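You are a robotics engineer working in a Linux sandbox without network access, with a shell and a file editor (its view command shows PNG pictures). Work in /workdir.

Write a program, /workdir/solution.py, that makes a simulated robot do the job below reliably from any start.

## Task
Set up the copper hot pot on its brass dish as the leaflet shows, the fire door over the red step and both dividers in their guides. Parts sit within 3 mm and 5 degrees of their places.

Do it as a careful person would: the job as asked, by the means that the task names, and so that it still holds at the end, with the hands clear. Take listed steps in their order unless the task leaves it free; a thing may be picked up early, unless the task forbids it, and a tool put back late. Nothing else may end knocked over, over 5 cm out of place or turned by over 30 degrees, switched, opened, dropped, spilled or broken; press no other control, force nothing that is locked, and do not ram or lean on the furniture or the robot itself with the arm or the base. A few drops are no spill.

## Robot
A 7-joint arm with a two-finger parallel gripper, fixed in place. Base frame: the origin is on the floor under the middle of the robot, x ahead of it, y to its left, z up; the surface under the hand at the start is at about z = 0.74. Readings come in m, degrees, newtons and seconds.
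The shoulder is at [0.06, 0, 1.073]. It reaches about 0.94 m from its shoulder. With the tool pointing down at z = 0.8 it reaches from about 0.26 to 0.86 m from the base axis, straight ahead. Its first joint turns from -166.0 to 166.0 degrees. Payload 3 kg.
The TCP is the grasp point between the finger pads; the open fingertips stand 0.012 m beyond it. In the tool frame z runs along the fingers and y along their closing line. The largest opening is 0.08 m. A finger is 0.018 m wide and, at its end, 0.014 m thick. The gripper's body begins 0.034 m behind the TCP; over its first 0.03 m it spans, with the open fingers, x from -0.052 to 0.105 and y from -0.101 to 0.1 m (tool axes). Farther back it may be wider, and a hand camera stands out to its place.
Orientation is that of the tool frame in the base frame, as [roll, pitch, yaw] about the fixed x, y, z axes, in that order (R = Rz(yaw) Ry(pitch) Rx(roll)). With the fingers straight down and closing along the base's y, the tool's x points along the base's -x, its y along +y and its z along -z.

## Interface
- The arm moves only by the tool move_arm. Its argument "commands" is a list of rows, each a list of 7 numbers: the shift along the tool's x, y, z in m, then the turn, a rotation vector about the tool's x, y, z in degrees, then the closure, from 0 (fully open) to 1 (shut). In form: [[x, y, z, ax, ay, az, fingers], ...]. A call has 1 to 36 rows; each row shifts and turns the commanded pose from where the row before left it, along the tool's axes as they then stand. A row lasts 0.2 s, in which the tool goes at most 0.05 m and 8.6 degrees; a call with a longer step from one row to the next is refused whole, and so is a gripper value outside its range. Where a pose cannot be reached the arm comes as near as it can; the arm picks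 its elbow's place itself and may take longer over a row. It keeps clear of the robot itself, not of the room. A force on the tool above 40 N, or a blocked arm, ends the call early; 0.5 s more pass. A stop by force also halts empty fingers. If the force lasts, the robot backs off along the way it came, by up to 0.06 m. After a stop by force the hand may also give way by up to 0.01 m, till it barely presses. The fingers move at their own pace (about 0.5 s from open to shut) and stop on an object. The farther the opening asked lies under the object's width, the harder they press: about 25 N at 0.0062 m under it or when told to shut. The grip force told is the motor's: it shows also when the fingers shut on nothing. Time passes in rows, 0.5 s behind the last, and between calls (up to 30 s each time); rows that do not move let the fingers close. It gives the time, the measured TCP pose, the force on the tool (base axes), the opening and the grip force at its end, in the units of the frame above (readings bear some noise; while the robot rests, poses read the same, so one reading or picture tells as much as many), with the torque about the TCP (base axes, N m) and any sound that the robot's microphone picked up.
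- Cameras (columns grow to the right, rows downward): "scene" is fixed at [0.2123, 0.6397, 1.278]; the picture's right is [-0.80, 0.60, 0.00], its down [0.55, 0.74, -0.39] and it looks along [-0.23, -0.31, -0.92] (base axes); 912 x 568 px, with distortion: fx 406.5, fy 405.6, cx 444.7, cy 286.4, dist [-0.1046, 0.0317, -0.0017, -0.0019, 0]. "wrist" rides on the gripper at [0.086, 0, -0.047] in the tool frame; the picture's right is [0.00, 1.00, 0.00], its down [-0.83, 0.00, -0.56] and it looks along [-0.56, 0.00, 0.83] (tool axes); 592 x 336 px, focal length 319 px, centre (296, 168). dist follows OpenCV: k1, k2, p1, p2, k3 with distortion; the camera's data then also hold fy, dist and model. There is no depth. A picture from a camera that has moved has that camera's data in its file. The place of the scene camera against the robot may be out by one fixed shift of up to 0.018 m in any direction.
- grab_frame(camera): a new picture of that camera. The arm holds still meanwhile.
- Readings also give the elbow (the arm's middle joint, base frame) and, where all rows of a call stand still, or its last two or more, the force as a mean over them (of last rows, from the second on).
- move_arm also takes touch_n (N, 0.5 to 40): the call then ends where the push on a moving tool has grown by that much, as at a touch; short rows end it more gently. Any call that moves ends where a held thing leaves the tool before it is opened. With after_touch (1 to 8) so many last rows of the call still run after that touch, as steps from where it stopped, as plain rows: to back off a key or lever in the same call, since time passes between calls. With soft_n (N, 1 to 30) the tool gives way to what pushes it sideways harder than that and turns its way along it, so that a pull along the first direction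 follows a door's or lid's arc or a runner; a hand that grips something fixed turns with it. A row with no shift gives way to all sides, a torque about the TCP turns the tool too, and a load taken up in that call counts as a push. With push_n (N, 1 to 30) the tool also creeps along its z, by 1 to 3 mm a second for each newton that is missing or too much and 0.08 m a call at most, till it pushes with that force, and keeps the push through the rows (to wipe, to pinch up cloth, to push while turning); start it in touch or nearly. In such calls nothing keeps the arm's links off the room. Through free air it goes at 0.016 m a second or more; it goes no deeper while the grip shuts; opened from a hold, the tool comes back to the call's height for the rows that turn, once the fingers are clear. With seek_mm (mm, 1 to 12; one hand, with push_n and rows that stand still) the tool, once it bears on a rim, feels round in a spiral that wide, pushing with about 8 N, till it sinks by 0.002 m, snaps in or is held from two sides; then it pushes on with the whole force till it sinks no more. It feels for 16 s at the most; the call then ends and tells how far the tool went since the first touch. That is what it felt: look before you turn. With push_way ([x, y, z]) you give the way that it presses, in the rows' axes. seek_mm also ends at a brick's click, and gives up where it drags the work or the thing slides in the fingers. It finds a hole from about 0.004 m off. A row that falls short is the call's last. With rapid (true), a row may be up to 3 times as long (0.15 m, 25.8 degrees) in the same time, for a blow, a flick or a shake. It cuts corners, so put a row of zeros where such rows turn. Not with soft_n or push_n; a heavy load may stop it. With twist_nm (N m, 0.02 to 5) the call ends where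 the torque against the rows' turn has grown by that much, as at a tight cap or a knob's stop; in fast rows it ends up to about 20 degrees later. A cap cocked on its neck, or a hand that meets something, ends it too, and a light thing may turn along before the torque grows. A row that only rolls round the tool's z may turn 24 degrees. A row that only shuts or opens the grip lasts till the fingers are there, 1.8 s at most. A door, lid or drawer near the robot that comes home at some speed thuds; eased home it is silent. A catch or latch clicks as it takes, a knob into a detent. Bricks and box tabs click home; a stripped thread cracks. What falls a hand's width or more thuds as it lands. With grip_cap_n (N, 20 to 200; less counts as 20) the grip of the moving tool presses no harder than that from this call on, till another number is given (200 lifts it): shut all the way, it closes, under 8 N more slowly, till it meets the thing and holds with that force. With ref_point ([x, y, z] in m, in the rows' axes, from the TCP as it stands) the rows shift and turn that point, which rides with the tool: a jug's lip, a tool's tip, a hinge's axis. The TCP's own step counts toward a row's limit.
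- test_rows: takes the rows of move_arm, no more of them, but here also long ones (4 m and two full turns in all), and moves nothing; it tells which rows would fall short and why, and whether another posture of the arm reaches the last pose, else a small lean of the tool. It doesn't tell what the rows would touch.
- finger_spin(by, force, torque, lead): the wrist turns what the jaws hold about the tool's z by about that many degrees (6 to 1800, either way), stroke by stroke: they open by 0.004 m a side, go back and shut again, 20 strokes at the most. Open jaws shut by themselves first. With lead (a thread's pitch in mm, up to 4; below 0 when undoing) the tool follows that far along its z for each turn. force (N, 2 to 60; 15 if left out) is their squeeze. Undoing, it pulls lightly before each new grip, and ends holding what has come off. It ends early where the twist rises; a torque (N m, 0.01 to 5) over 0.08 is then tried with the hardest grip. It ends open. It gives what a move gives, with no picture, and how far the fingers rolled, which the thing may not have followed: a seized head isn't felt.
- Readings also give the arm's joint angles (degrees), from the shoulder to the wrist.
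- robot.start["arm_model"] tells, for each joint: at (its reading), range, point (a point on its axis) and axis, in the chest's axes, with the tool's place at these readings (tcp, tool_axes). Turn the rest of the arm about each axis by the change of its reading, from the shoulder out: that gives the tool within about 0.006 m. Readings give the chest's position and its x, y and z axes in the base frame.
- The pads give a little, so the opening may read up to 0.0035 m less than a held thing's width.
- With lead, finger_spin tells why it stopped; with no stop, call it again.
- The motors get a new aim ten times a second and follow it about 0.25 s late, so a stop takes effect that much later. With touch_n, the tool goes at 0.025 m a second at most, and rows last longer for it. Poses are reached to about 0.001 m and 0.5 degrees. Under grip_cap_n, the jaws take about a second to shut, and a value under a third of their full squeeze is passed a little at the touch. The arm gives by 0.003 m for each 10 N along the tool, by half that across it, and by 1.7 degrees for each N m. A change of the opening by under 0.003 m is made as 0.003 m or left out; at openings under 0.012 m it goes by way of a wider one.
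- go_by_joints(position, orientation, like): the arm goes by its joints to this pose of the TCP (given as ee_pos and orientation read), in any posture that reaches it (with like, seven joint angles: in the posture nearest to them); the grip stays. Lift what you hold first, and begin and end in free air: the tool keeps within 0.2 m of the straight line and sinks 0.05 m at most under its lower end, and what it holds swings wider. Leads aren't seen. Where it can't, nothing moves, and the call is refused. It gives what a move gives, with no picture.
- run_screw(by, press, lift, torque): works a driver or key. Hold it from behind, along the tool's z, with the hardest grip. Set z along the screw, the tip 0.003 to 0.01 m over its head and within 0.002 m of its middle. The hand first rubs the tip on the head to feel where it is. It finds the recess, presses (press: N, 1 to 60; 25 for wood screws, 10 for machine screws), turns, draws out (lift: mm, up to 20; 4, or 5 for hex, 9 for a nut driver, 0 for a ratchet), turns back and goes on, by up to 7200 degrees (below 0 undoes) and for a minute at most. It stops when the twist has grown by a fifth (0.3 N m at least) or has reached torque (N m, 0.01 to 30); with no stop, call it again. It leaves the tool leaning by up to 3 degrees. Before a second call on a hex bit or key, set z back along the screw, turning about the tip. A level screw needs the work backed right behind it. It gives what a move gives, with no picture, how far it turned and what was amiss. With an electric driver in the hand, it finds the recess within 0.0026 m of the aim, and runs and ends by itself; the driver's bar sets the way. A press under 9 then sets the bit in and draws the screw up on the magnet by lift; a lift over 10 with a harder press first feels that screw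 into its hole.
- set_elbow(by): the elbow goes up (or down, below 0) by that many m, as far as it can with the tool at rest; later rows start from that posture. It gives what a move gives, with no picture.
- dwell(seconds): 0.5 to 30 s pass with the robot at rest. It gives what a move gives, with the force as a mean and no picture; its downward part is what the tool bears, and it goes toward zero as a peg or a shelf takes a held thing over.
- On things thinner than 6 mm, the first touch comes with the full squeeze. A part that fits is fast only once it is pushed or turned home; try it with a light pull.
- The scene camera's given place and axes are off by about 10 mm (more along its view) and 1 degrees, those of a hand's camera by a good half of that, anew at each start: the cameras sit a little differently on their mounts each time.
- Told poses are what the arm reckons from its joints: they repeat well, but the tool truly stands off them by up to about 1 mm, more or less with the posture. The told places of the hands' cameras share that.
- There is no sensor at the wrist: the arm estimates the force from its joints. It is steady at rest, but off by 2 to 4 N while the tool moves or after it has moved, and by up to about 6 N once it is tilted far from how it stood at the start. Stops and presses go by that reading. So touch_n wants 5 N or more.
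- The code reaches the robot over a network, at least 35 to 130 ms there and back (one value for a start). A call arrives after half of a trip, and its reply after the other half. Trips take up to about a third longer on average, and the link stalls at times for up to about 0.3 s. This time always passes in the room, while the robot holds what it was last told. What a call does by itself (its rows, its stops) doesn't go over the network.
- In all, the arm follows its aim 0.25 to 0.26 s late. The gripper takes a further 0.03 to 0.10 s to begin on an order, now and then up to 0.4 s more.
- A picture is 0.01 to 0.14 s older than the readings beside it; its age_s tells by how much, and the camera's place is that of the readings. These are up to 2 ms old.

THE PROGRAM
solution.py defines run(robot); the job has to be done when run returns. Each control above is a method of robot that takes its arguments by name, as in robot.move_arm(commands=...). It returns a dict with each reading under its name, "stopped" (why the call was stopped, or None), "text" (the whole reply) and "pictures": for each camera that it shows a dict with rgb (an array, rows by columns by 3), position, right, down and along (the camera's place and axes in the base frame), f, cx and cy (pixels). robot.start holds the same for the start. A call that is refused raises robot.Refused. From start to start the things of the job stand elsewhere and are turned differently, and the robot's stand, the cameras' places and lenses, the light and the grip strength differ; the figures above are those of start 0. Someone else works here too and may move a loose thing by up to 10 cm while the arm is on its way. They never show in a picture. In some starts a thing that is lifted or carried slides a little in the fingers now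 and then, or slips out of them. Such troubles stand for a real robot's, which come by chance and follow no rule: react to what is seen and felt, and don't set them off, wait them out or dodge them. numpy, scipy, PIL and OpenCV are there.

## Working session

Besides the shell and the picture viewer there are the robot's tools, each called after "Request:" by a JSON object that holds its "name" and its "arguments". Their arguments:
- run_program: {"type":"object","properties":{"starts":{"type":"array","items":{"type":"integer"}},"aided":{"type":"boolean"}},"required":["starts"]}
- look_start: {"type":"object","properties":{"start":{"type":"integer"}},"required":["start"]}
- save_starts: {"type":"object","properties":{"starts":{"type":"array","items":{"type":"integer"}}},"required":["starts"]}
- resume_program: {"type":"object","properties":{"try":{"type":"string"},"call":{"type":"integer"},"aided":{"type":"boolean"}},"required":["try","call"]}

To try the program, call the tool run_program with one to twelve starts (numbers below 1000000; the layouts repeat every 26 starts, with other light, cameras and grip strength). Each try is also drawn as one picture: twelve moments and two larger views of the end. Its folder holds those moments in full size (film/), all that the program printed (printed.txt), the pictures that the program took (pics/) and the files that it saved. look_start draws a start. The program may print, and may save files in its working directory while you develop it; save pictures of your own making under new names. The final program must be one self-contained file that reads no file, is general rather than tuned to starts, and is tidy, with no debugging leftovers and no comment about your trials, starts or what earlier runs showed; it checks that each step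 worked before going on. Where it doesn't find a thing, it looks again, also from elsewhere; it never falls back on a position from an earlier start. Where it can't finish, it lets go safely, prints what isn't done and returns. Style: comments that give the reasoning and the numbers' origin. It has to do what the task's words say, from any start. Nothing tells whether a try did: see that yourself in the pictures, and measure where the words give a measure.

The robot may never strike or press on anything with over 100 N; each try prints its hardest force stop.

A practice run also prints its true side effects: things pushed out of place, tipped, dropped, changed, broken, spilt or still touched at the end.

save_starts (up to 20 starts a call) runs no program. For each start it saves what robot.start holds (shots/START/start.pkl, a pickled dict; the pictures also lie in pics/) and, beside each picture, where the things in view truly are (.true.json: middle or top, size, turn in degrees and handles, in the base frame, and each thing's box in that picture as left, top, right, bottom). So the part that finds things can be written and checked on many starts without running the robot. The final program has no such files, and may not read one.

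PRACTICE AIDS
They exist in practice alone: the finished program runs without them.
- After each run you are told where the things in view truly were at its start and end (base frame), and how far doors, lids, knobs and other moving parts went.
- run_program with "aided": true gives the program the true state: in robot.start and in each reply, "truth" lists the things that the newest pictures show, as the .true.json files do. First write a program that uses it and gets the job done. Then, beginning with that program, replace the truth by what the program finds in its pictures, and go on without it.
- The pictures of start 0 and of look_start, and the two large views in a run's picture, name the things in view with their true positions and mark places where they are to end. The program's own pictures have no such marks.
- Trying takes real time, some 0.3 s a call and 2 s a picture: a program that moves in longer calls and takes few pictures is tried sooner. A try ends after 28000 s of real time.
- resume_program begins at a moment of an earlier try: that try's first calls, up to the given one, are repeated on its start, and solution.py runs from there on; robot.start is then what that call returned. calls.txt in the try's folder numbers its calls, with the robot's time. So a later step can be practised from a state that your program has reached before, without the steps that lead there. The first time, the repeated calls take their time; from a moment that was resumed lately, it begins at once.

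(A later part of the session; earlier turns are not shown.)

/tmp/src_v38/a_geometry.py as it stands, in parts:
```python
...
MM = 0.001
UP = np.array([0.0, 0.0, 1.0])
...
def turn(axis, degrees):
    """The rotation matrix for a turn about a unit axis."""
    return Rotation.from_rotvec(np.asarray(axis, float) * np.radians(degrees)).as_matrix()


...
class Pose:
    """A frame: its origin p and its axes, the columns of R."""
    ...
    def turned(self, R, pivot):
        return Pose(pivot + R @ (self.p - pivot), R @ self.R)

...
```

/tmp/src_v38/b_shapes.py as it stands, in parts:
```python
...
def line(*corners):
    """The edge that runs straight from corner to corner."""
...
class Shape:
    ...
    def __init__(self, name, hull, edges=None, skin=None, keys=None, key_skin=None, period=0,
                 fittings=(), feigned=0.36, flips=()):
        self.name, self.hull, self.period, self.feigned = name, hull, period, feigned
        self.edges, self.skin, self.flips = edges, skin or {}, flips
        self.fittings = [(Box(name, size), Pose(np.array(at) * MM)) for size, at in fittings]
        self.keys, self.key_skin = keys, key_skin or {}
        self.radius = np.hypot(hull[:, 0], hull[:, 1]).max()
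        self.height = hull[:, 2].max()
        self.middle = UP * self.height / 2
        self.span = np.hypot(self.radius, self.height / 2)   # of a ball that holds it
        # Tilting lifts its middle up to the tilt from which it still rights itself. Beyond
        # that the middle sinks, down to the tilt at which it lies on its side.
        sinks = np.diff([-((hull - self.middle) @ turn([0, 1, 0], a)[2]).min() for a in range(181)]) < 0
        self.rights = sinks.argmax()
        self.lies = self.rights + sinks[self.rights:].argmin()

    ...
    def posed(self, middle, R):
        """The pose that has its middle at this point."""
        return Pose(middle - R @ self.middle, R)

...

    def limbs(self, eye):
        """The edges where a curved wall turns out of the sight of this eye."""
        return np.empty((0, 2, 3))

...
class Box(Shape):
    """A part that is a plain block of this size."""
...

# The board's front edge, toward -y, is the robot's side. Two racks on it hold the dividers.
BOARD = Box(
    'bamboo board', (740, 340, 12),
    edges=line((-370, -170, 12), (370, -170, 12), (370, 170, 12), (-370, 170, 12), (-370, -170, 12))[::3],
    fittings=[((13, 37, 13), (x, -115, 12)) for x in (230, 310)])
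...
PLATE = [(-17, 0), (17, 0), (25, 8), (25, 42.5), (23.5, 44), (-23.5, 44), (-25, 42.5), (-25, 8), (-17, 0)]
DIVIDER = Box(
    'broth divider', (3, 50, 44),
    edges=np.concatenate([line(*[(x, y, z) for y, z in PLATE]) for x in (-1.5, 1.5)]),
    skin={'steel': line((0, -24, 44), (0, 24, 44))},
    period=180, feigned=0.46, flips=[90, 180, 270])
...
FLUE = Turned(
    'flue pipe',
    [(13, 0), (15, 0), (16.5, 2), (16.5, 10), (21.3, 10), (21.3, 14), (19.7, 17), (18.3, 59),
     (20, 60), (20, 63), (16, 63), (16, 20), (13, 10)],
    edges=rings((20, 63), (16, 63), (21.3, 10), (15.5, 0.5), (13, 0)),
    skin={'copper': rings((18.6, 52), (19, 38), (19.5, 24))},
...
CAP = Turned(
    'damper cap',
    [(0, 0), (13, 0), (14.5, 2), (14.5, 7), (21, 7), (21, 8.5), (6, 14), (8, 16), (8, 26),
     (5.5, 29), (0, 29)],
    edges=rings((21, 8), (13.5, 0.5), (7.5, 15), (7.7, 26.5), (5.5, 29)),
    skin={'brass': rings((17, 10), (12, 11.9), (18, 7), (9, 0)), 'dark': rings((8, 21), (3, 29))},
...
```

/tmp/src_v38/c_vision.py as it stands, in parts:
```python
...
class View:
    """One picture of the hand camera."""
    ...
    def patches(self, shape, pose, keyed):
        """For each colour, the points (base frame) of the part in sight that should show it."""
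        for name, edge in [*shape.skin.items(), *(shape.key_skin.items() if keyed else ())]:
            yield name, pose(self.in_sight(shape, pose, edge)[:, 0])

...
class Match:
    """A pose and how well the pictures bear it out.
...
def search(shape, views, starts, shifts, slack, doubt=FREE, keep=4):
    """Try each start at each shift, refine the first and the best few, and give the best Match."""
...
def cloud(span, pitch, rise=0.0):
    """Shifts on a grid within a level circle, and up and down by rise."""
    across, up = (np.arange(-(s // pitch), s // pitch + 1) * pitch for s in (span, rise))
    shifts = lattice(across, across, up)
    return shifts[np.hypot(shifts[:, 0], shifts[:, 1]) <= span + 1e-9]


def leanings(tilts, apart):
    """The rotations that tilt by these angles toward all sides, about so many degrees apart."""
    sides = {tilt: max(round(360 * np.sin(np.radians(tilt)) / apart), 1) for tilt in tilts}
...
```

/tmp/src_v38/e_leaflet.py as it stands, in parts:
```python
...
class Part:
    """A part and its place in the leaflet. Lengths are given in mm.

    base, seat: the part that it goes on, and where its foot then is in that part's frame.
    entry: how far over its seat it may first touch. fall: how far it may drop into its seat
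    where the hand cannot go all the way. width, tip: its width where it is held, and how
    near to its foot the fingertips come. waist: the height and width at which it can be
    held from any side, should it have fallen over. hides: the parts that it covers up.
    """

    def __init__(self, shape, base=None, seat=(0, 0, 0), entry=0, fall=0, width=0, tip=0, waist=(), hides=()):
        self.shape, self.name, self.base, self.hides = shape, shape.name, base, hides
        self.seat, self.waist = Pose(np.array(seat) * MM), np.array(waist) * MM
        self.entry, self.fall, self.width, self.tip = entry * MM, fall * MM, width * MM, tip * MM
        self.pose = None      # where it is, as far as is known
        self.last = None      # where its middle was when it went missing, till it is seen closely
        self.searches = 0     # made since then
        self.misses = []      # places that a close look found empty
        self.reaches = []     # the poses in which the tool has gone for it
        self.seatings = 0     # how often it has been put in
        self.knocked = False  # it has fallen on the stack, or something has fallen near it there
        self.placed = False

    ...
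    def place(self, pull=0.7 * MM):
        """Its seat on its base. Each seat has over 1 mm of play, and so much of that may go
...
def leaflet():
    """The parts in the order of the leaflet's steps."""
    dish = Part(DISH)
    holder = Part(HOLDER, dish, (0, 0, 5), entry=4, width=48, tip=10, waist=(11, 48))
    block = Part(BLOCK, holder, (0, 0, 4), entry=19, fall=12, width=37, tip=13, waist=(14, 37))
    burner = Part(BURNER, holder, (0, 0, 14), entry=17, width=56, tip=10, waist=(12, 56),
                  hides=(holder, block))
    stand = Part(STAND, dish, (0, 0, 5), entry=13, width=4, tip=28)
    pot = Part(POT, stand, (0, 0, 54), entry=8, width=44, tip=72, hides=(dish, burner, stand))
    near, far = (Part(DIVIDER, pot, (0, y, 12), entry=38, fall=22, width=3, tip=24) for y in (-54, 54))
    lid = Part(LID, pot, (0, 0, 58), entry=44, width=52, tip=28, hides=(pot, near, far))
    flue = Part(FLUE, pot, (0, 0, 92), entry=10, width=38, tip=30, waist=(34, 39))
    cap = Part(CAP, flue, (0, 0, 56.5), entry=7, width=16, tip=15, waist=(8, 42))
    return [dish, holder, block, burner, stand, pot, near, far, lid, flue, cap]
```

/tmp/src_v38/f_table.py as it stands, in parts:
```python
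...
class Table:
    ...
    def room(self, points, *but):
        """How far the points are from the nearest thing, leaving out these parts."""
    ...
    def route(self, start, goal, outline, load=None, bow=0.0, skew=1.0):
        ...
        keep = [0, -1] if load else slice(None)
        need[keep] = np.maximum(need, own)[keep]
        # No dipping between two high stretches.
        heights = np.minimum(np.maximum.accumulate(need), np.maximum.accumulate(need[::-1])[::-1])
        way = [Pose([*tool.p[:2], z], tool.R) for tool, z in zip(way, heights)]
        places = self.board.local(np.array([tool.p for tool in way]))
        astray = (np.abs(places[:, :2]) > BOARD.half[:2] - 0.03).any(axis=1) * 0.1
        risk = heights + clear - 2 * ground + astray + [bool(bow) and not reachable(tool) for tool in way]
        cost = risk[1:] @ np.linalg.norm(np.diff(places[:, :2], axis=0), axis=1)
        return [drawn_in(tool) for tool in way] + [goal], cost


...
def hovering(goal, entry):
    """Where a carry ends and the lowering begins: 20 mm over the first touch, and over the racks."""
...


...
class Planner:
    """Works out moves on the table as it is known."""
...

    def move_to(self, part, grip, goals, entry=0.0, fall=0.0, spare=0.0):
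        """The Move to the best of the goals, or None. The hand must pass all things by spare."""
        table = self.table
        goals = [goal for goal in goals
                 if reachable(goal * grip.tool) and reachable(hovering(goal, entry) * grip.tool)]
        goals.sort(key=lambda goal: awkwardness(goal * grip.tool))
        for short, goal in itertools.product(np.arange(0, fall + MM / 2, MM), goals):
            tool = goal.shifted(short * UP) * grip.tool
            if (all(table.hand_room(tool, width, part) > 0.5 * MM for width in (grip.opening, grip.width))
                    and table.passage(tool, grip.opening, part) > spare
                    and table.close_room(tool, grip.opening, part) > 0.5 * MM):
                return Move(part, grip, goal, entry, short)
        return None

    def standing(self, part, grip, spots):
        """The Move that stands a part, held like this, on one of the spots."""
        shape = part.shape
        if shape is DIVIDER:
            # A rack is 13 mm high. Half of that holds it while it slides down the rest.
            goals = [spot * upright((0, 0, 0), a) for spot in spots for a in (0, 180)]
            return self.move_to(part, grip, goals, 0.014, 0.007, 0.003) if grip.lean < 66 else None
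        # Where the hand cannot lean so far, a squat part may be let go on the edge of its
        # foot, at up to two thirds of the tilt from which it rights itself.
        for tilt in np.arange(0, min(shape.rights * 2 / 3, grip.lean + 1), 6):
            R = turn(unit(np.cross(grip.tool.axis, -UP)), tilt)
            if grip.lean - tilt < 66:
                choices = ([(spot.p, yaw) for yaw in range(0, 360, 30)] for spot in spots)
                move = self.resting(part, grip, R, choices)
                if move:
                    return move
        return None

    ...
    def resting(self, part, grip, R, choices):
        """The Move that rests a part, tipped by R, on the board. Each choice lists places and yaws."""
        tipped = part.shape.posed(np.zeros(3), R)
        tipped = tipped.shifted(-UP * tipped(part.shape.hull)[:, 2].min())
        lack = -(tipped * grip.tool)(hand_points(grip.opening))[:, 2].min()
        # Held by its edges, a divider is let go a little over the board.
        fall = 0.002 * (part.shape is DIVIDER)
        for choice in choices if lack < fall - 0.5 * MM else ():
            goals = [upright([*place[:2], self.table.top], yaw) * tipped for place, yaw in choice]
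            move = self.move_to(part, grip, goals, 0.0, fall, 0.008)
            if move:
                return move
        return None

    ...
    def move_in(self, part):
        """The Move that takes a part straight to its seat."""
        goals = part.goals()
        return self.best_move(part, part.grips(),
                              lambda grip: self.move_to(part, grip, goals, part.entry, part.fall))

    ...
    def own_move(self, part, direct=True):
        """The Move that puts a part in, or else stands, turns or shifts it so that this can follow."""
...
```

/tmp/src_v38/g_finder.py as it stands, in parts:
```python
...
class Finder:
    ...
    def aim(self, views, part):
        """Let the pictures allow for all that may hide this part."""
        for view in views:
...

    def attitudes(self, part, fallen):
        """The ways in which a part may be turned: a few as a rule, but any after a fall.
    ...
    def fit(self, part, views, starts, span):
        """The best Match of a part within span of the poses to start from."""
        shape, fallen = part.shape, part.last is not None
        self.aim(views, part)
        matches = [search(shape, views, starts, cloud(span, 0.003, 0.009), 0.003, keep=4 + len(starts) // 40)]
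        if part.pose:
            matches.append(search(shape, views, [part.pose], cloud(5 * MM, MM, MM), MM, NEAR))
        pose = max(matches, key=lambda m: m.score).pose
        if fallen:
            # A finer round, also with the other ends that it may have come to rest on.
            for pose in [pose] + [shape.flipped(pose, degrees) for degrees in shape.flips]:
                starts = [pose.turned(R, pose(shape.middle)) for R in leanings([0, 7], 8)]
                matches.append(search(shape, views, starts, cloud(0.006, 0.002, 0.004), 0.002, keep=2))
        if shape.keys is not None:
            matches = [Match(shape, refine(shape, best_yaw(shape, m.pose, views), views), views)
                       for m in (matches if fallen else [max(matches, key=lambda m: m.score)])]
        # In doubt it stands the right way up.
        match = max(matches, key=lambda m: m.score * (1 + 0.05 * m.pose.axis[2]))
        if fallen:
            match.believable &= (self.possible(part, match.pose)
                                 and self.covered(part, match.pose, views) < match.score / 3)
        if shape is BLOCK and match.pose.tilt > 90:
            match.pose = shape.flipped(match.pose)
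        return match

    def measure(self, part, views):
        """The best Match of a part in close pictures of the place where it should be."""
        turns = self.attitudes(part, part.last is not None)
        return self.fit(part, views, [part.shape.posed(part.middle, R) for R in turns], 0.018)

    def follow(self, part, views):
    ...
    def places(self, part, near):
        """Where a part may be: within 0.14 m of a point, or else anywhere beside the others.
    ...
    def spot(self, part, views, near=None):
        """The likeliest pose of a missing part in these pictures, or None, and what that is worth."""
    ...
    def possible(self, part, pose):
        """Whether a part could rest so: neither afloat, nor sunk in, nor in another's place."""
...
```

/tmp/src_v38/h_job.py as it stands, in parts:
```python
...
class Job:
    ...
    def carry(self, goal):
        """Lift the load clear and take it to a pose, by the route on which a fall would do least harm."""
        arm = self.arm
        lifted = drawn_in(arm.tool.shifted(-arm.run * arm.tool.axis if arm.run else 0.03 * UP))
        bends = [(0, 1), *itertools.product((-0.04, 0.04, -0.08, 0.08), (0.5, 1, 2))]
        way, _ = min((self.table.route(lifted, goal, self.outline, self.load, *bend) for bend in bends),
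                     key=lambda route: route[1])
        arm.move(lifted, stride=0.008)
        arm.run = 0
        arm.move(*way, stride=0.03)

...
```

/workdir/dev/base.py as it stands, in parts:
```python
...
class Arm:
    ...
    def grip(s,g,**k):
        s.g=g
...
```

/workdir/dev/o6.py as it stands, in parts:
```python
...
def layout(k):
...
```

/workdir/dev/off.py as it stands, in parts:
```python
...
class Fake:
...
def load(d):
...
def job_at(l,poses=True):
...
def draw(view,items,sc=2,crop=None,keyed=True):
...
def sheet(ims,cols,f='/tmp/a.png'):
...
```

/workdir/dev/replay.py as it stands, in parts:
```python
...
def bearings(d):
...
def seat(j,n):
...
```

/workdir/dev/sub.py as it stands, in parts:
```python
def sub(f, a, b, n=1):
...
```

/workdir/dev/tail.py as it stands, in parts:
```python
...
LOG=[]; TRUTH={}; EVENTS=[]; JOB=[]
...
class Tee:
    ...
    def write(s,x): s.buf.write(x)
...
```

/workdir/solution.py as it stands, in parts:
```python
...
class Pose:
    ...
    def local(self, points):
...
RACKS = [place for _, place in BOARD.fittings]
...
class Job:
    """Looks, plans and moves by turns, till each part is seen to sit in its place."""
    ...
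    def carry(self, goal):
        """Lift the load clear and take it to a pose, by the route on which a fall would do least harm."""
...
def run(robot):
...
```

```bash
cd /workdir && cat > dev/tdiv.py <<'E'
exec(open('/workdir/dev/replay.py').read())
half=int(sys.argv[1]); C=[]
for r,i,a,b,t in pickle.load(open('/workdir/dev/cache/div.pkl','rb')):
    j=job_at(b); vs=[View(l['pic'],l['w'],j.optics) for l in (a,b)]; c=np.array(t['centre'])
    for p in j.parts[6:8]:
        if p.pose and np.linalg.norm(p.middle-c)<.03: p.pose=None
    d=next((p for p in j.parts[6:8] if not p.pose),j.parts[7]); d.pose=None
    C.append((r[:3]+r[9:]+':%d'%i,j,d,vs,c,a['name']=='seek',t['tilt']))
for ids,mid,far in [(i,(.475,.51,.772),i<62) for i in (56,60,62,69,72)]+[(i,(.479,.527,.763),i in(75,82,108)) for i in (75,80,82,87,106,108)]:
    j,P=bearings('038_start1043'); seat(j,6); d=j.table.parts[7]; d.pose=None
    C.append(('1043:%d'%ids,j,d,[View(P[k],.08,j.optics) for k in (ids,ids+1)],np.array(mid),far,0))
ims=[]
for name,j,d,vs,c,far,tilt in C[half::2]:
    t0=time.process_time(); d.last=c+[.004,-.003,.002]
    if far:
        pose,w=j.finder.spot(d,vs,d.last+[.02,.01,0]); j.finder.aim(vs,d); m=Match(DIVIDER,pose,vs) if pose else None
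    else:
        d.pose=DIVIDER.posed(d.last,turn([0,1,0],90)); m=j.finder.measure(d,vs); pose=m.pose; w=m.score
    print('%-12s'%name,'far ' if far else 'near',*(('err',(pose(DIVIDER.middle)-c)*1000,'tilt %.0f/%d slope %.0f'%(pose.tilt,tilt,np.degrees(np.arccos(abs(pose.R[2,0])))),'w%.0f e%.2f c%.2f'%(w,m.edges,m.colour),m.believable) if pose else ['NONE']),'%.0fs'%(time.process_time()-t0),flush=True)
    if pose and not far: ims+=[cv2.resize(draw(v,[(DIVIDER,pose)],2,300),(230,230),interpolation=cv2.INTER_AREA) for v in vs]
sheet(ims,6,'/tmp/d%d.png'%half)
E
cat > dev/tdiv.sh <<'E'
python3 dev/tdiv.py 0 > /tmp/o1.txt 2>&1 & python3 dev/tdiv.py 1 > /tmp/o2.txt 2>&1; wait; sort /tmp/o1.txt /tmp/o2.txt
python3 -c "
import cv2,numpy as np; cv2.imwrite('/tmp/a.png',np.vstack([cv2.imread('/tmp/d%d.png'%i) for i in (0,1)]))"
E
time bash dev/tdiv.sh
python3 - <<'E'
import sys; sys.path.insert(0,'dev')
from sub import sub
sub('b_shapes.py','''    def limbs(self, eye):
        """The edges where a curved wall''','''    def colours(self, pose):
        """Its skin as it shows at this pose."""
        return self.skin

    def limbs(self, eye):
        """The edges where a curved wall''')
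sub('b_shapes.py','''

# The board's front edge''','''

class Plate(Box):
    """A thin block of bright steel. Its faces mirror the board while it stands, but show grey
    when they look upward, within 50 degrees or so."""

    def colours(self, pose):
        if abs(pose.R[2, 0]) < 0.65:
            return self.skin
        x, y, z = self.half / MM * [np.sign(pose.R[2, 0]), 0.85, 1]
        return {'steel': np.concatenate([line((x, -y, k * z), (x, y, k * z)) for k in (0.2, 1, 1.8)])}


# The board's front edge''')
sub('b_shapes.py','DIVIDER = Box(','DIVIDER = Plate(')
sub('c_vision.py','*shape.skin.items(), ','*shape.colours(pose).items(), ')
E
time bash dev/tdiv.sh
```

```text
019165:55    far  err [ 0.4 -0.5 -0. ] tilt 89/90 slope 1 w55 e0.79 c0.99 True 4s
019165:57    near err [ 0.7  0.1 -1.1] tilt 89/90 slope 1 w97 e0.81 c0.72 True 2s
019165:62    near err [ 0.4  0.1 -0.9] tilt 90/90 slope 0 w98 e0.83 c0.69 True 2s
027206:50    far  err [-0.9 -1.4 -1.2] tilt 107/108 slope 17 w33 e0.68 c1.00 True 4s
027206:52    near err [-0.8  0.4 -3.6] tilt 102/108 slope 12 w51 e0.53 c0.99 True 2s
027206:67    near err [-1.   0.3 -2.8] tilt 105/108 slope 15 w55 e0.55 c0.98 True 2s
027206:70    far  err [ 0.7  1.7 -8.2] tilt 108/110 slope 18 w19 e0.60 c0.98 True 24s
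027206:75    near err [-0.4 -0.5 -2.4] tilt 112/112 slope 22 w66 e0.61 c1.00 True 3s
027206:78    near err [-1.1 -1.1 -1.3] tilt 90/90 slope 0 w95 e0.75 c0.99 True 2s
027208:46    far  err [-0.8  0.1  0. ] tilt 89/90 slope 1 w60 e0.85 c0.79 True 5s
027208:48    near err [-0.5  0.2 -0.8] tilt 90/90 slope 0 w94 e0.83 c0.93 True 3s
027208:52    near err [-0.6  0.3 -1.1] tilt 90/90 slope 0 w97 e0.82 c0.92 True 3s
029211:42    far  err [-0.5  0.1  0.6] tilt 90/90 slope 1 w63 e0.82 c1.00 True 4s
029211:44    near err [-0.3  0.4 -0.5] tilt 90/90 slope 0 w93 e0.78 c0.82 True 2s
1043:106     near err [-1.4 -0.4  3.4] tilt 78/0 slope 12 w23 e0.43 c0.64 False 2s
1043:108     far  err [-0.5  0.1  1.5] tilt 64/0 slope 26 w9 e0.54 c0.67 True 23s
1043:56      far  err [-0.4  0.5  1.4] tilt 60/0 slope 30 w37 e0.80 c0.66 True 5s
1043:60      far  err [97.1  0.7  1. ] tilt 1/0 slope 90 w26 e0.70 c1.00 True 2s
1043:62      near err [0.3 0.2 1.7] tilt 69/0 slope 21 w47 e0.58 c0.54 True 2s
1043:69      near err [0.2 0.4 0.7] tilt 59/0 slope 31 w43 e0.57 c0.88 True 3s
1043:72      near err [0.2 0.5 0.6] tilt 59/0 slope 31 w39 e0.54 c0.91 True 3s
1043:75      far  err [  6.4 -80.7   9.7] tilt 60/0 slope 73 w6 e0.46 c0.69 True 22s
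1043:80      near err [-3.9 -2.3  1.4] tilt 87/0 slope 15 w27 e0.46 c0.73 True 2s
1043:82      far  err [152.7 -35.5  -0.2] tilt 10/0 slope 81 w8 e0.54 c0.62 True 24s
1043:87      near err [  6.1  -8.9 -13.9] tilt 79/0 slope 59 w39 e0.48 c1.00 False 2s
019165:55    far  err [ 0.4 -0.5  0. ] tilt 89/90 slope 1 w66 e0.79 c1.00 True 4s
019165:57    near err [ 0.7  0.1 -1.1] tilt 89/90 slope 1 w125 e0.81 c1.00 True 3s
019165:62    near err [ 0.4  0.1 -0.9] tilt 90/90 slope 0 w127 e0.83 c1.00 True 3s
027206:50    far  err [-0.9 -1.4 -1.2] tilt 107/108 slope 17 w41 e0.68 c1.00 True 4s
027206:52    near err [-0.7 -0.9 -0.3] tilt 111/108 slope 21 w95 e0.63 c1.00 True 3s
027206:67    near err [-1.4  1.1 -4.6] tilt 110/108 slope 22 w67 e0.50 c1.00 True 3s
027206:70    far  err [ 1.   2.1 -8.8] tilt 108/110 slope 18 w25 e0.60 c1.00 True 21s
027206:75    near err [-0.2 -0.5 -2.8] tilt 112/112 slope 22 w87 e0.57 c1.00 True 3s
027206:78    near err [-1.1 -1.  -1.4] tilt 90/90 slope 0 w117 e0.76 c1.00 True 2s
027208:46    far  err [-0.8  0.1  0.1] tilt 89/90 slope 1 w72 e0.85 c0.95 True 5s
027208:48    near err [-0.5  0.2 -0.8] tilt 90/90 slope 0 w112 e0.83 c0.93 True 3s
027208:52    near err [-0.6  0.3 -1.1] tilt 90/90 slope 0 w115 e0.82 c0.92 True 3s
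029211:42    far  err [-0.5  0.1  0.6] tilt 90/90 slope 1 w73 e0.82 c1.00 True 4s
029211:44    near err [-0.3  0.4 -0.5] tilt 90/90 slope 0 w119 e0.78 c1.00 True 3s
1043:106     near err [ 0.2  1.1 -0.9] tilt 115/0 slope 25 w45 e0.56 c0.67 True 2s
1043:108     far  err [-0.   1.2 -0.9] tilt 113/0 slope 23 w16 e0.62 c0.68 True 22s
1043:56      far  err [-0.5  0.5  1.3] tilt 60/0 slope 30 w48 e0.79 c1.00 True 4s
1043:60      far  err [97.1  0.7  1. ] tilt 1/0 slope 90 w26 e0.70 c1.00 True 2s
1043:62      near err [-0.7  0.5 -0.1] tilt 64/0 slope 26 w80 e0.64 c1.00 True 3s
1043:69      near err [0.2 0.4 0.7] tilt 59/0 slope 31 w65 e0.57 c1.00 True 3s
1043:72      near err [-0.5  0.4  0.3] tilt 64/0 slope 26 w83 e0.66 c1.00 True 3s
1043:75      far  err [ 0.1  0.8 -0.2] tilt 115/0 slope 25 w16 e0.63 c0.67 True 23s
1043:80      near err [ 0.5  0.9 -1.5] tilt 115/0 slope 25 w54 e0.61 c0.68 True 3s
1043:82      far  err [ 0.7  0.8 -1.1] tilt 115/0 slope 25 w15 e0.58 c0.54 True 23s
1043:87      near err [  6.1  -8.9 -13.9] tilt 79/0 slope 59 w39 e0.48 c1.00 False 2s
real	1m31.850s
user	2m55.328s
sys	0m1.525s

real	1m27.314s
user	2m50.944s
sys	0m1.636s
```

View /tmp/a.png

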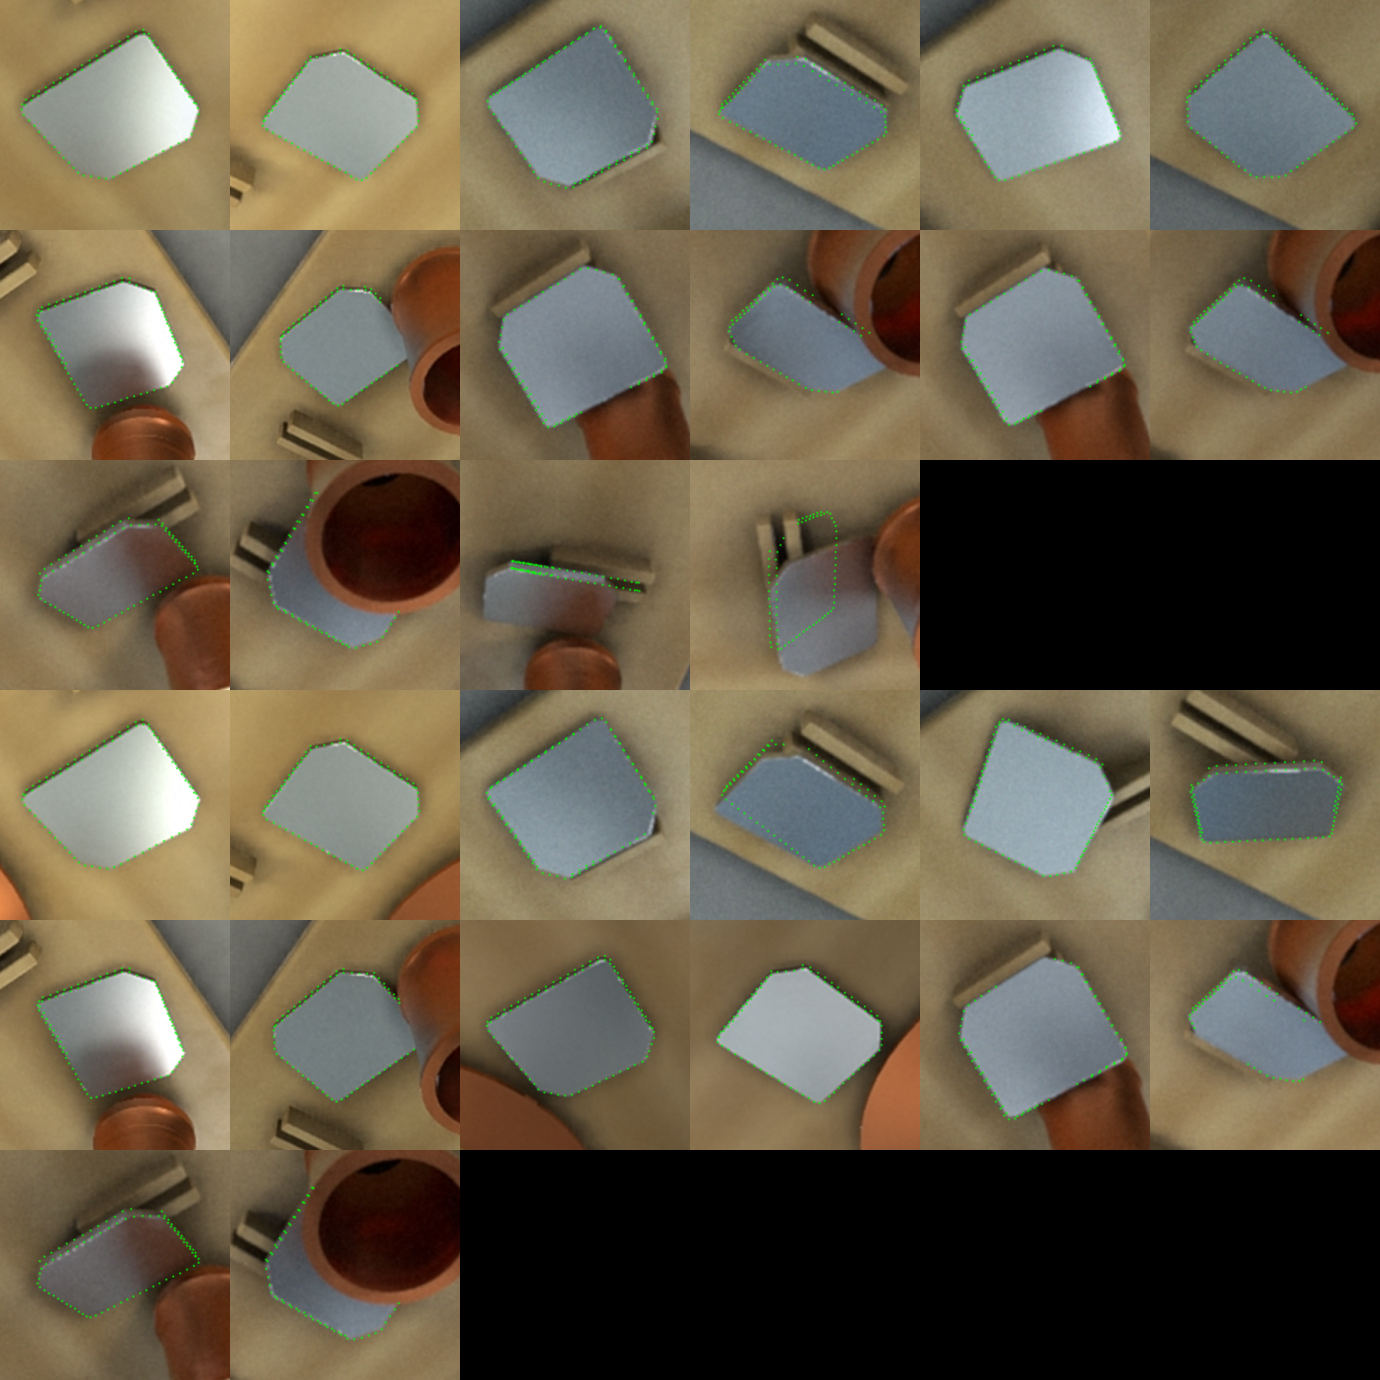

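```bash
cd /workdir && python3 - <<'E'
import sys; sys.path.insert(0,'dev')
from sub import sub
sub('g_finder.py','''        turns = self.attitudes(part, part.last is not None)
        return self.fit(part, views, [part.shape.posed(part.middle, R) for R in turns], 0.018)
''','''        shape, fallen = part.shape, part.last is not None
        match = self.fit(part, views, [shape.posed(part.middle, R) for R in self.attitudes(part, fallen)], 0.018)
        if fallen and shape is DIVIDER:
            # The outline of its underside, 3 mm off, makes for near misses: try all round the find.
            starts = [match.pose.turned(R, match.pose(shape.middle)) for R in leanings([0, 4, 8, 12], 5)]
            finer = search(shape, views, starts, cloud(0.004, MM, 0.007), MM, keep=12)
            match = finer if finer.believable and self.possible(part, finer.pose) else match
        return match
''')
# let go of flue and cap just over their seats
sub('e_leaflet.py','''    entry: how far over its seat it may first touch. fall: how far it may drop into its seat
    where the hand cannot go all the way. width, tip: its width where it is held, and how
    near to its foot the fingertips come. waist: the height and width at which it can be
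    held from any side, should it have fallen over. hides: the parts that it covers up.
    """

    def __init__(self, shape, base=None, seat=(0, 0, 0), entry=0, fall=0, width=0, tip=0, waist=(), hides=()):
        self.shape, self.name, self.base, self.hides = shape, shape.name, base, hides
        self.seat, self.waist = Pose(np.array(seat) * MM), np.array(waist) * MM
        self.entry, self.fall, self.width, self.tip = entry * MM, fall * MM, width * MM, tip * MM
''','''    entry: how far over its seat it may first touch. falls: how far over its seat it may be let
    go; the least one is taken for which the hand has room. width, tip: its width where it is held,
    and how near to its foot the fingertips come. waist: the height and width at which it can be
    held from any side, should it have fallen over. hides: the parts that it covers up.
    """

    def __init__(self, shape, base=None, seat=(0, 0, 0), entry=0, falls=(0,), width=0, tip=0, waist=(), hides=()):
        self.shape, self.name, self.base, self.hides = shape, shape.name, base, hides
        self.seat, self.falls, self.waist = Pose(np.array(seat) * MM), np.array(falls) * MM, np.array(waist) * MM
        self.entry, self.width, self.tip = entry * MM, width * MM, tip * MM
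''')
sub('e_leaflet.py','entry=19, fall=12,','entry=19, falls=range(13),')
sub('e_leaflet.py','''    near, far = (Part(DIVIDER, pot, (0, y, 12), entry=38, fall=22, width=3, tip=24) for y in (-54, 54))
''','''    near, far = (Part(DIVIDER, pot, (0, y, 12), entry=38, falls=range(23), width=3, tip=24)
                 for y in (-54, 54))
''')
sub('e_leaflet.py','''    flue = Part(FLUE, pot, (0, 0, 92), entry=10, width=38, tip=30, waist=(34, 39))
    cap = Part(CAP, flue, (0, 0, 56.5), entry=7, width=16, tip=15, waist=(8, 42))
''','''    # Pressed on its top, the loose stack shifts. Heights are known to 1.5 mm, so the last two
    # are let go that much early.
    flue = Part(FLUE, pot, (0, 0, 92), entry=10, falls=[1.5], width=38, tip=30, waist=(34, 39))
    cap = Part(CAP, flue, (0, 0, 56.5), entry=7, falls=[1.5], width=16, tip=15, waist=(8, 42))
''')
sub('f_table.py','entry=0.0, fall=0.0, spare=0.0):','entry=0.0, falls=(0.0,), spare=0.0):')
sub('f_table.py','itertools.product(np.arange(0, fall + MM / 2, MM), goals)','itertools.product(falls, goals)')
sub('f_table.py','''            return self.move_to(part, grip, goals, 0.014, 0.007, 0.003) if grip.lean < 66 else None''','''            return self.move_to(part, grip, goals, 0.014, np.arange(8) * MM, 0.003) if grip.lean < 66 else None''')
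sub('f_table.py','''        fall = 0.002 * (part.shape is DIVIDER)
        for choice in choices if lack < fall - 0.5 * MM else ():''','''        falls = np.arange(3 if part.shape is DIVIDER else 1) * MM
        for choice in choices if lack < falls[-1] - 0.5 * MM else ():''')
sub('f_table.py','self.move_to(part, grip, goals, 0.0, fall, 0.008)','self.move_to(part, grip, goals, 0.0, falls, 0.008)')
sub('f_table.py','part.entry, part.fall))','part.entry, part.falls))')
# keep high carries of rolling parts away from the front edge
sub('f_table.py','''        cost = risk[1:] @''','''        if load and load.shape.rolls:
            # It bounces and rolls about as far as it falls, and the table ends 0.04 m before the board.
            # A part on the floor is lost for good, so that counts as much as all else together.
            inland = np.maximum(places[:, 1] + BOARD.half[1] + 0.04, 0)
            risk += 1.4 * np.exp(-inland / np.maximum(heights - ground, 0.01))
        cost = risk[1:] @''')
sub('b_shapes.py','''        self.middle = UP * self.height / 2
''','''        self.middle = UP * self.height / 2
        self.rolls = isinstance(self, Turned) and self.radius < 0.03
''')
sub('h_job.py','''        bends = [(0, 1), *itertools.product((-0.04, 0.04, -0.08, 0.08), (0.5, 1, 2))]
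''','''        bows = (0.04, 0.08, 0.13) if self.load.shape.rolls else (0.04, 0.08)
        bends = [(0, 1), *((side * bow, skew) for bow in bows for side in (-1, 1) for skew in (0.5, 1, 2))]
''')
E
python3 dev/lint.py; cat dev/lint.py | head -20; grep -n "fall\b" src/*.py | grep -v "#\|\"\"\"" ; bash dev/tdiv.sh | grep near; cat dev/o6.py
```

```text
unused []
e_leaflet.py 30     def __init__(self, shape, base=None, seat=(0, 0, 0), entry=0, falls=(0,), width=0, tip=0, waist=(), hides=()):
e_leaflet.py 32         self.seat, self.falls, self.waist = Pose(np.array(seat) * MM), np.array(falls) * MM, np.array(waist) * MM
c/f_table.py 225             return self.move_to(part, grip, goals, 0.014, np.arange(8) * MM, 0.003) if grip.lean < 66 else None
/g_finder.py 64         match = self.fit(part, views, [shape.posed(part.middle, R) for R in self.attitudes(part, fallen)], 0.018)
import ast,re,glob,collections
src=''.join(open(f).read() for f in sorted(glob.glob('/workdir/src/[0a-z]_*.py')))
t=ast.parse(src); defs=set(); uses=collections.Counter()
for n in ast.walk(t):
    if isinstance(n,(ast.FunctionDef,ast.ClassDef)): defs.add(n.name)
    elif isinstance(n,ast.Name): (defs.add(n.id) if isinstance(n.ctx,ast.Store) else uses.update([n.id]))
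    elif isinstance(n,ast.Attribute): (defs.add(n.attr) if isinstance(n.ctx,ast.Store) else uses.update([n.attr]))
    elif isinstance(n,ast.arg): defs.add(n.arg)
print('unused',[d for d in defs if not uses[d] and not d.startswith('_')])
for f in sorted(glob.glob('/workdir/src/*.py')):
    for i,l in enumerate(open(f)):
        if len(l)>111: print(f[-12:],i+1,l.rstrip())
src/f_table.py:148:        cost is how far and how awkwardly it would fall, summed along the way.
019165:57    near err [ 0.7  0.1 -1.1] tilt 90/90 slope 0 w125 e0.82 c1.00 True 3s
019165:62    near err [ 0.4  0.1 -0.9] tilt 90/90 slope 0 w127 e0.83 c1.00 True 3s
027206:52    near err [-0.8 -0.2 -1.5] tilt 107/108 slope 17 w103 e0.67 c1.00 True 3s
027206:67    near err [-1.  -0.2 -1.9] tilt 108/108 slope 18 w103 e0.66 c1.00 True 3s
027206:75    near err [-0.4 -0.6 -2.4] tilt 112/112 slope 22 w93 e0.61 c1.00 True 3s
027206:78    near err [-1.1 -1.  -1.3] tilt 90/90 slope 0 w117 e0.76 c1.00 True 3s
027208:48    near err [-0.5  0.2 -0.8] tilt 90/90 slope 0 w112 e0.83 c0.93 True 3s
027208:52    near err [-0.6  0.3 -1. ] tilt 90/90 slope 0 w115 e0.82 c0.92 True 3s
029211:44    near err [-0.3  0.4 -0.5] tilt 90/90 slope 0 w119 e0.78 c1.00 True 3s
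1043:106     near err [ 0.3  1.  -1.2] tilt 115/0 slope 25 w46 e0.57 c0.66 True 3s
1043:62      near err [-0.   0.2  0.9] tilt 60/0 slope 30 w86 e0.70 c1.00 True 3s
1043:69      near err [0.1 0.2 1.1] tilt 60/0 slope 30 w83 e0.69 c1.00 True 3s
1043:72      near err [0.2 0.2 1.2] tilt 61/0 slope 29 w84 e0.68 c1.00 True 3s
1043:80      near err [ 0.5  0.9 -1.4] tilt 115/0 slope 25 w54 e0.62 c0.68 True 3s
1043:87      near err [  6.1  -8.9 -13.9] tilt 79/0 slope 59 w39 e0.48 c1.00 False 3s
# offline planning through the whole job on each layout
exec(open('/workdir/dev/off.py').read())
def layout(k):
    b,ps=pickle.load(open('/workdir/dev/cache/%d.pkl'%k,'rb')); T=Table(); T.board=Pose(*b)
    for p,q in zip(T.parts,ps): p.pose=Pose(*q)
    for p,r in zip([p for p in T.parts if p.shape is DIVIDER],RACKS): p.pose=T.board*r
    T.dish.placed=True; T.racks=[T.board*r for r in RACKS]
    return T
if __name__=='__main__':
  for k in list(range(26))[int(sys.argv[1])::2]:
    T=layout(k); P=Planner(T); o='%2d'%k; t0=time.time()
    for p in T.parts[1:]:
        m=P.own_move(p)
        if not m: o+=' [%s STUCK]'%p.name
        elif not m.entry: o+=' [%s regrip]'%p.name
        else:
            t=m.start*m.grip.tool; a,b,c=angle_between(t.axis,-UP),m.short*1000,1000*T.hand_room(t,m.grip.opening,p)
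            if a>20 or b>8 or c<5: o+=' %s %.0f°/%.0f/%.0f'%(p.name[-4:],a,b,c)
        p.pose=p.place(); p.placed=True
    print(o,'%.0fs'%(time.time()-t0),flush=True)
```

```bash
cd /workdir && python3 - <<'E'
import sys; sys.path.insert(0,'dev')
from sub import sub
sub('e_leaflet.py','''entry=0, falls=(0,), width=0, tip=0, waist=(), hides=()):''','''entry=0, falls=(0,), width=0, tip=0, waist=(),
                 hides=()):''')
sub('e_leaflet.py','''        self.seat, self.falls, self.waist = Pose(np.array(seat) * MM), np.array(falls) * MM, np.array(waist) * MM
        self.entry, self.width, self.tip = entry * MM, width * MM, tip * MM
''','''        self.seat, self.waist = Pose(np.array(seat) * MM), np.array(waist) * MM
        self.entry, self.falls, self.width, self.tip = entry * MM, np.array(falls) * MM, width * MM, tip * MM
''')
sub('f_table.py','''            return self.move_to(part, grip, goals, 0.014, np.arange(8) * MM, 0.003) if grip.lean < 66 else None''','''            falls = np.arange(8) * MM
            return self.move_to(part, grip, goals, 0.014, falls, 0.003) if grip.lean < 66 else None''')
sub('g_finder.py','''        match = self.fit(part, views, [shape.posed(part.middle, R) for R in self.attitudes(part, fallen)], 0.018)
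''','''        starts = [shape.posed(part.middle, R) for R in self.attitudes(part, fallen)]
        match = self.fit(part, views, starts, 0.018)
''')
E
python3 dev/lint.py
cat > dev/o18.py <<'E'
__name__='x'; exec(open('/workdir/dev/o6.py').read())
for k in list(range(26))[int(sys.argv[1])::2]:
    T=layout(k); j=Job(Fake()); j.table=T; P=j.planner=Planner(T); o='%2d'%k; t0=time.time()
    for p in T.parts[1:]:
        m=P.own_move(p)
        if not m: o+=' [%s STUCK]'%p.name
        elif not m.entry: o+=' [%s regrip]'%p.name
        elif p.shape.rolls:
            tool=m.start*m.grip.tool; j.load,j.grip=p,m.grip; j.arm.held=m.grip.width; p.pose=None; W=[]
            j.arm.reading=dict(ee_pos=tool.p,orientation=Rotation.from_matrix(tool.R).as_euler('xyz',degrees=True))
            j.arm.move=lambda *g,**k: W.extend(g); t1=time.time(); j.carry(hovering(m.goal,m.entry)*m.grip.tool)
            L=T.board.local(np.array([w.p for w in W]))*1000; foot=np.array([(w*j.hold).p[2]-T.top for w in W])*1000
            o+=' | %s len %.0f'%(p.name[-4:],np.linalg.norm(np.diff(L[:,:2],axis=0),axis=1).sum())+('' if all(map(reachable,W)) else ' UNREACH')
            if p.shape in (FLUE,CAP): o+=' from %s rise %s %.1fs'%(L[0,:2].round(),L[np.argmax(foot>100),:2].round(),time.time()-t1)
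        p.pose=p.place(); p.placed=True
    print(o,'%.0fs'%(time.time()-t0),flush=True)
E
python3 dev/o18.py 0 > /tmp/o1.txt 2>&1 & python3 dev/o18.py 1 > /tmp/o2.txt 2>&1; wait; sort -n /tmp/o1.txt /tmp/o2.txt
cat > dev/resume2.py <<'E'
# resume2.py run n_seated [extra]: like resume.py, for runs of the final build
exec(open('/workdir/dev/replay.py').read())
import subprocess
j,P=bearings(sys.argv[1]); seat(j,int(sys.argv[2])); T=j.table
tl=lambda p: p and [p.p.tolist(),p.R.tolist()]
st=dict(slip=tl(j.optics.slip),wood=np.array(j.optics.wood).tolist(),board=tl(T.board),parts=[(tl(p.pose),p.placed) for p in T.parts])
subprocess.run(['/workdir/dev/build.sh'])
open('/workdir/solution.py','a').write('''
ST=%r
def _restore(job):
    P=lambda p: p and Pose(np.array(p[0]),np.array(p[1])); T=job.table
    job.optics.slip=P(ST['slip']); job.optics.wood=np.array(ST['wood']); T.board=P(ST['board']); T.racks=[T.board*r for r in RACKS]
    for p,(pose,placed) in zip(T.parts,ST['parts']): p.pose=P(pose); p.placed=placed; p.seatings=int(placed)
    JOB[:]=[job]; LOG.append(dict(truth=[],name='',part='',wood=ST['wood']))
    exec(%r)
    return True
Job.get_bearings=_restore
'''%(st,sys.argv[3] if len(sys.argv)>3 else ''))
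E
python3 dev/resume2.py 038_start1043 6 "
d=T.parts[7]; d.pose=None; d.last=np.array([.47,.52,.752])
v=[job.look(T.parts[5].middle,s,.26) for s in (55,-55)]; T.parts[5].pose=job.finder.measure(T.parts[5],v).pose; T.parts[6].pose=T.parts[6].place(0)
"
```

```text
unused []
 0 | lder len 200 | lock len 276 | ring len 157 | pipe len 233 from [ 141. -119.] rise [126. -54.] 1.0s |  cap len 152 from [ 64. -93.] rise [ 64. -93.] 0.8s 8s
 1 | lder len 259 | lock len 178 | ring len 179 | pipe len 263 from [ 166. -137.] rise [127. -35.] 1.0s |  cap len 350 from [  58. -143.] rise [129. -19.] 0.9s 7s
 2 | lder len 256 | lock len 284 UNREACH | ring len 205 | pipe len 239 from [187. -76.] rise [153. -17.] 0.9s |  cap len 213 from [  72. -125.] rise [ 91. -67.] 0.9s 8s
 3 | lder len 312 | lock len 280 | ring len 202 | pipe len 254 from [ 178. -114.] rise [143. -35.] 1.0s |  cap len 151 from [ 75. -86.] rise [ 75. -86.] 0.8s 9s
 4 | lder len 258 | lock len 339 | ring len 165 | pipe len 292 from [ 187. -158.] rise [129. -37.] 1.0s |  cap len 216 from [  57. -161.] rise [ 39. -97.] 1.0s 8s
 5 | lder len 259 | lock len 341 | ring len 210 | pipe len 267 from [ 127. -189.] rise [ 69. -80.] 1.0s |  cap len 144 from [ 63. -84.] rise [ 63. -84.] 0.9s 7s
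 6 | lder len 259 | lock len 242 UNREACH | ring len 138 | pipe len 155 from [ 76. -88.] rise [ 76. -88.] 0.8s |  cap len 356 from [ 177. -188.] rise [130. -27.] 0.9s 7s
 7 | lder len 253 | lock len 270 | ring len 204 | pipe len 385 from [ 185. -116.] rise [185.  40.] 1.0s |  cap len 144 from [ 43. -91.] rise [ 43. -91.] 0.9s 8s
 8 | lder len 259 | lock len 147 | ring len 238 | pipe len 188 from [131. -88.] rise [105. -61.] 0.9s |  cap len 161 from [  56. -103.] rise [ 51. -90.] 0.8s 8s
 9 | lder len 259 | lock len 259 | ring len 151 | pipe len 176 from [  76. -112.] rise [ 61. -81.] 0.9s |  cap len 237 from [  40. -188.] rise [  26. -104.] 1.0s 8s
10 | lder len 259 [fuel block regrip] | ring len 234 | pipe len 304 from [ 144. -137.] rise [139. -16.] 1.0s |  cap len 148 from [ 62. -88.] rise [ 62. -88.] 0.8s 13s
11 | lder len 221 | lock len 299 UNREACH | ring len 166 | pipe len 203 from [  41. -124.] rise [ 71. -81.] 1.0s |  cap len 196 from [ -55. -142.] rise [-41. -95.] 0.9s 8s
12 | lder len 259 | lock len 162 | ring len 170 | pipe len 274 from [ 162. -156.] rise [118. -38.] 1.0s |  cap len 244 UNREACH from [  51. -192.] rise [  33. -106.] 0.9s 7s
13 | lder len 234 | lock len 248 | ring len 200 | pipe len 394 from [ 192. -127.] rise [179.  34.] 1.0s |  cap len 215 from [  75. -155.] rise [ 53. -93.] 0.9s 9s
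14 | lder len 235 | lock len 304 UNREACH | ring len 172 | pipe len 223 from [ 164. -107.] rise [120. -65.] 0.9s |  cap len 485 from [ 287. -188.] rise [166.  19.] 1.1s 8s
15 | lder len 251 | lock len 181 | ring len 142 | pipe len 248 from [-117. -152.] rise [-107.  -68.] 1.0s |  cap len 359 from [ 183. -187.] rise [133. -25.] 0.9s 8s
16 | lder len 261 | lock len 239 UNREACH | ring len 181 | pipe len 256 from [ 192. -101.] rise [150. -24.] 1.0s |  cap len 208 from [  78. -117.] rise [ 95. -59.] 0.9s 8s
17 | lder len 259 | lock len 223 | ring len 227 UNREACH | pipe len 328 from [ 167. -156.] rise [143. -20.] 1.0s |  cap len 202 from [  77. -141.] rise [ 58. -94.] 0.9s 8s
18 | lder len 209 | lock len 284 UNREACH | ring len 234 | pipe len 255 from [ 178. -115.] rise [142. -35.] 1.0s |  cap len 159 from [ 73. -95.] rise [ 66. -82.] 0.9s 8s
19 | lder len 312 | lock len 197 | ring len 146 | pipe len 157 from [150.   4.] rise [150.   4.] 0.8s |  cap len 240 UNREACH from [  23. -193.] rise [  15. -108.] 1.0s 7s
20 | lder len 289 | lock len 223 | ring len 170 | pipe len 181 from [115. -93.] rise [ 93. -65.] 0.9s |  cap len 214 from [  65. -157.] rise [ 46. -94.] 0.9s 8s
21 | lder len 235 | lock len 298 | ring len 151 | pipe len 149 UNREACH from [ 57. -92.] rise [ 57. -92.] 0.9s |  cap len 367 UNREACH from [ 279. -195.] rise [124. -61.] 1.2s 7s
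22 | lder len 264 | lock len 394 | ring len 170 | pipe len 394 from [ 155. -160.] rise [173.   1.] 1.1s |  cap len 163 from [ 85. -93.] rise [ 78. -80.] 0.8s 7s
23 | lder len 259 | lock len 223 | ring len 136 | pipe len 223 from [ 117. -143.] rise [ 85. -91.] 1.0s |  cap len 257 from [ -54. -190.] rise [-69. -80.] 1.1s 9s
24 | lder len 273 | lock len 223 | ring len 166 | pipe len 157 from [146. -10.] rise [146. -10.] 1.0s |  cap len 164 from [  37. -113.] rise [ 33. -98.] 0.8s 8s
25 | lder len 273 | lock len 223 | ring len 170 | pipe len 245 from [ 174. -102.] rise [139. -26.] 1.1s |  cap len 422 UNREACH from [ 348. -194.] rise [122. -38.] 1.2s 9s
2191 solution.py
```

```bash
cd /workdir && mkdir -p /tmp/old && sed "s#/workdir/src/#/tmp/src_v38/#" dev/off.py > /tmp/old/off.py && sed "s#/workdir/dev/off.py#/tmp/old/off.py#" dev/o6.py > /tmp/old/o6.py && sed "s#/workdir/dev/o6.py#/tmp/old/o6.py#; s/p.shape.rolls/p.shape in (HOLDER,BLOCK,BURNER,FLUE,CAP)/" dev/o18.py > /tmp/old/o18.py && (python3 /tmp/old/o18.py 0 > /tmp/p1.txt 2>&1 & python3 /tmp/old/o18.py 1 > /tmp/p2.txt 2>&1; wait); sort -n /tmp/p1.txt /tmp/p2.txt | grep UNREACH
```

```text
 2 | lder len 256 | lock len 284 UNREACH | ring len 205 | pipe len 247 from [187. -76.] rise [ 98. -63.] 0.7s |  cap len 185 from [  72. -125.] rise [ 60. -97.] 0.6s 6s
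 6 | lder len 259 | lock len 242 UNREACH | ring len 138 | pipe len 155 from [ 76. -88.] rise [ 76. -88.] 0.6s |  cap len 293 from [ 177. -188.] rise [ 94. -78.] 0.7s 6s
11 | lder len 203 | lock len 299 UNREACH | ring len 166 | pipe len 175 from [  41. -124.] rise [  37. -107.] 0.7s |  cap len 196 from [ -55. -142.] rise [-41. -95.] 0.6s 7s
12 | lder len 259 | lock len 162 | ring len 170 | pipe len 282 from [ 162. -156.] rise [114. -42.] 0.7s |  cap len 244 UNREACH from [  51. -192.] rise [  33. -106.] 0.7s 6s
14 | lder len 235 | lock len 304 UNREACH | ring len 172 | pipe len 247 from [ 164. -107.] rise [ 80. -79.] 0.7s |  cap len 369 from [ 287. -188.] rise [113. -45.] 0.8s 7s
16 | lder len 261 | lock len 239 UNREACH | ring len 181 | pipe len 241 from [ 192. -101.] rise [129. -52.] 0.7s |  cap len 181 from [  78. -117.] rise [ 66. -90.] 0.7s 7s
17 | lder len 259 | lock len 205 | ring len 227 UNREACH | pipe len 262 from [ 167. -156.] rise [103. -78.] 0.7s |  cap len 202 from [  77. -141.] rise [ 58. -94.] 0.6s 7s
18 | lder len 209 | lock len 284 UNREACH | ring len 231 | pipe len 263 from [ 178. -115.] rise [ 80. -74.] 0.7s |  cap len 159 from [ 73. -95.] rise [ 66. -82.] 0.6s 7s
19 | lder len 312 | lock len 197 | ring len 146 | pipe len 157 from [150.   4.] rise [150.   4.] 0.5s |  cap len 240 UNREACH from [  23. -193.] rise [  15. -108.] 0.7s 6s
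21 | lder len 218 | lock len 258 | ring len 151 | pipe len 149 UNREACH from [ 57. -92.] rise [ 57. -92.] 0.6s |  cap len 367 UNREACH from [ 279. -195.] rise [124. -61.] 0.8s 6s
25 | lder len 273 | lock len 205 | ring len 170 | pipe len 228 from [ 174. -102.] rise [117. -53.] 0.7s |  cap len 422 UNREACH from [ 348. -194.] rise [122. -38.] 0.9s 8s
```

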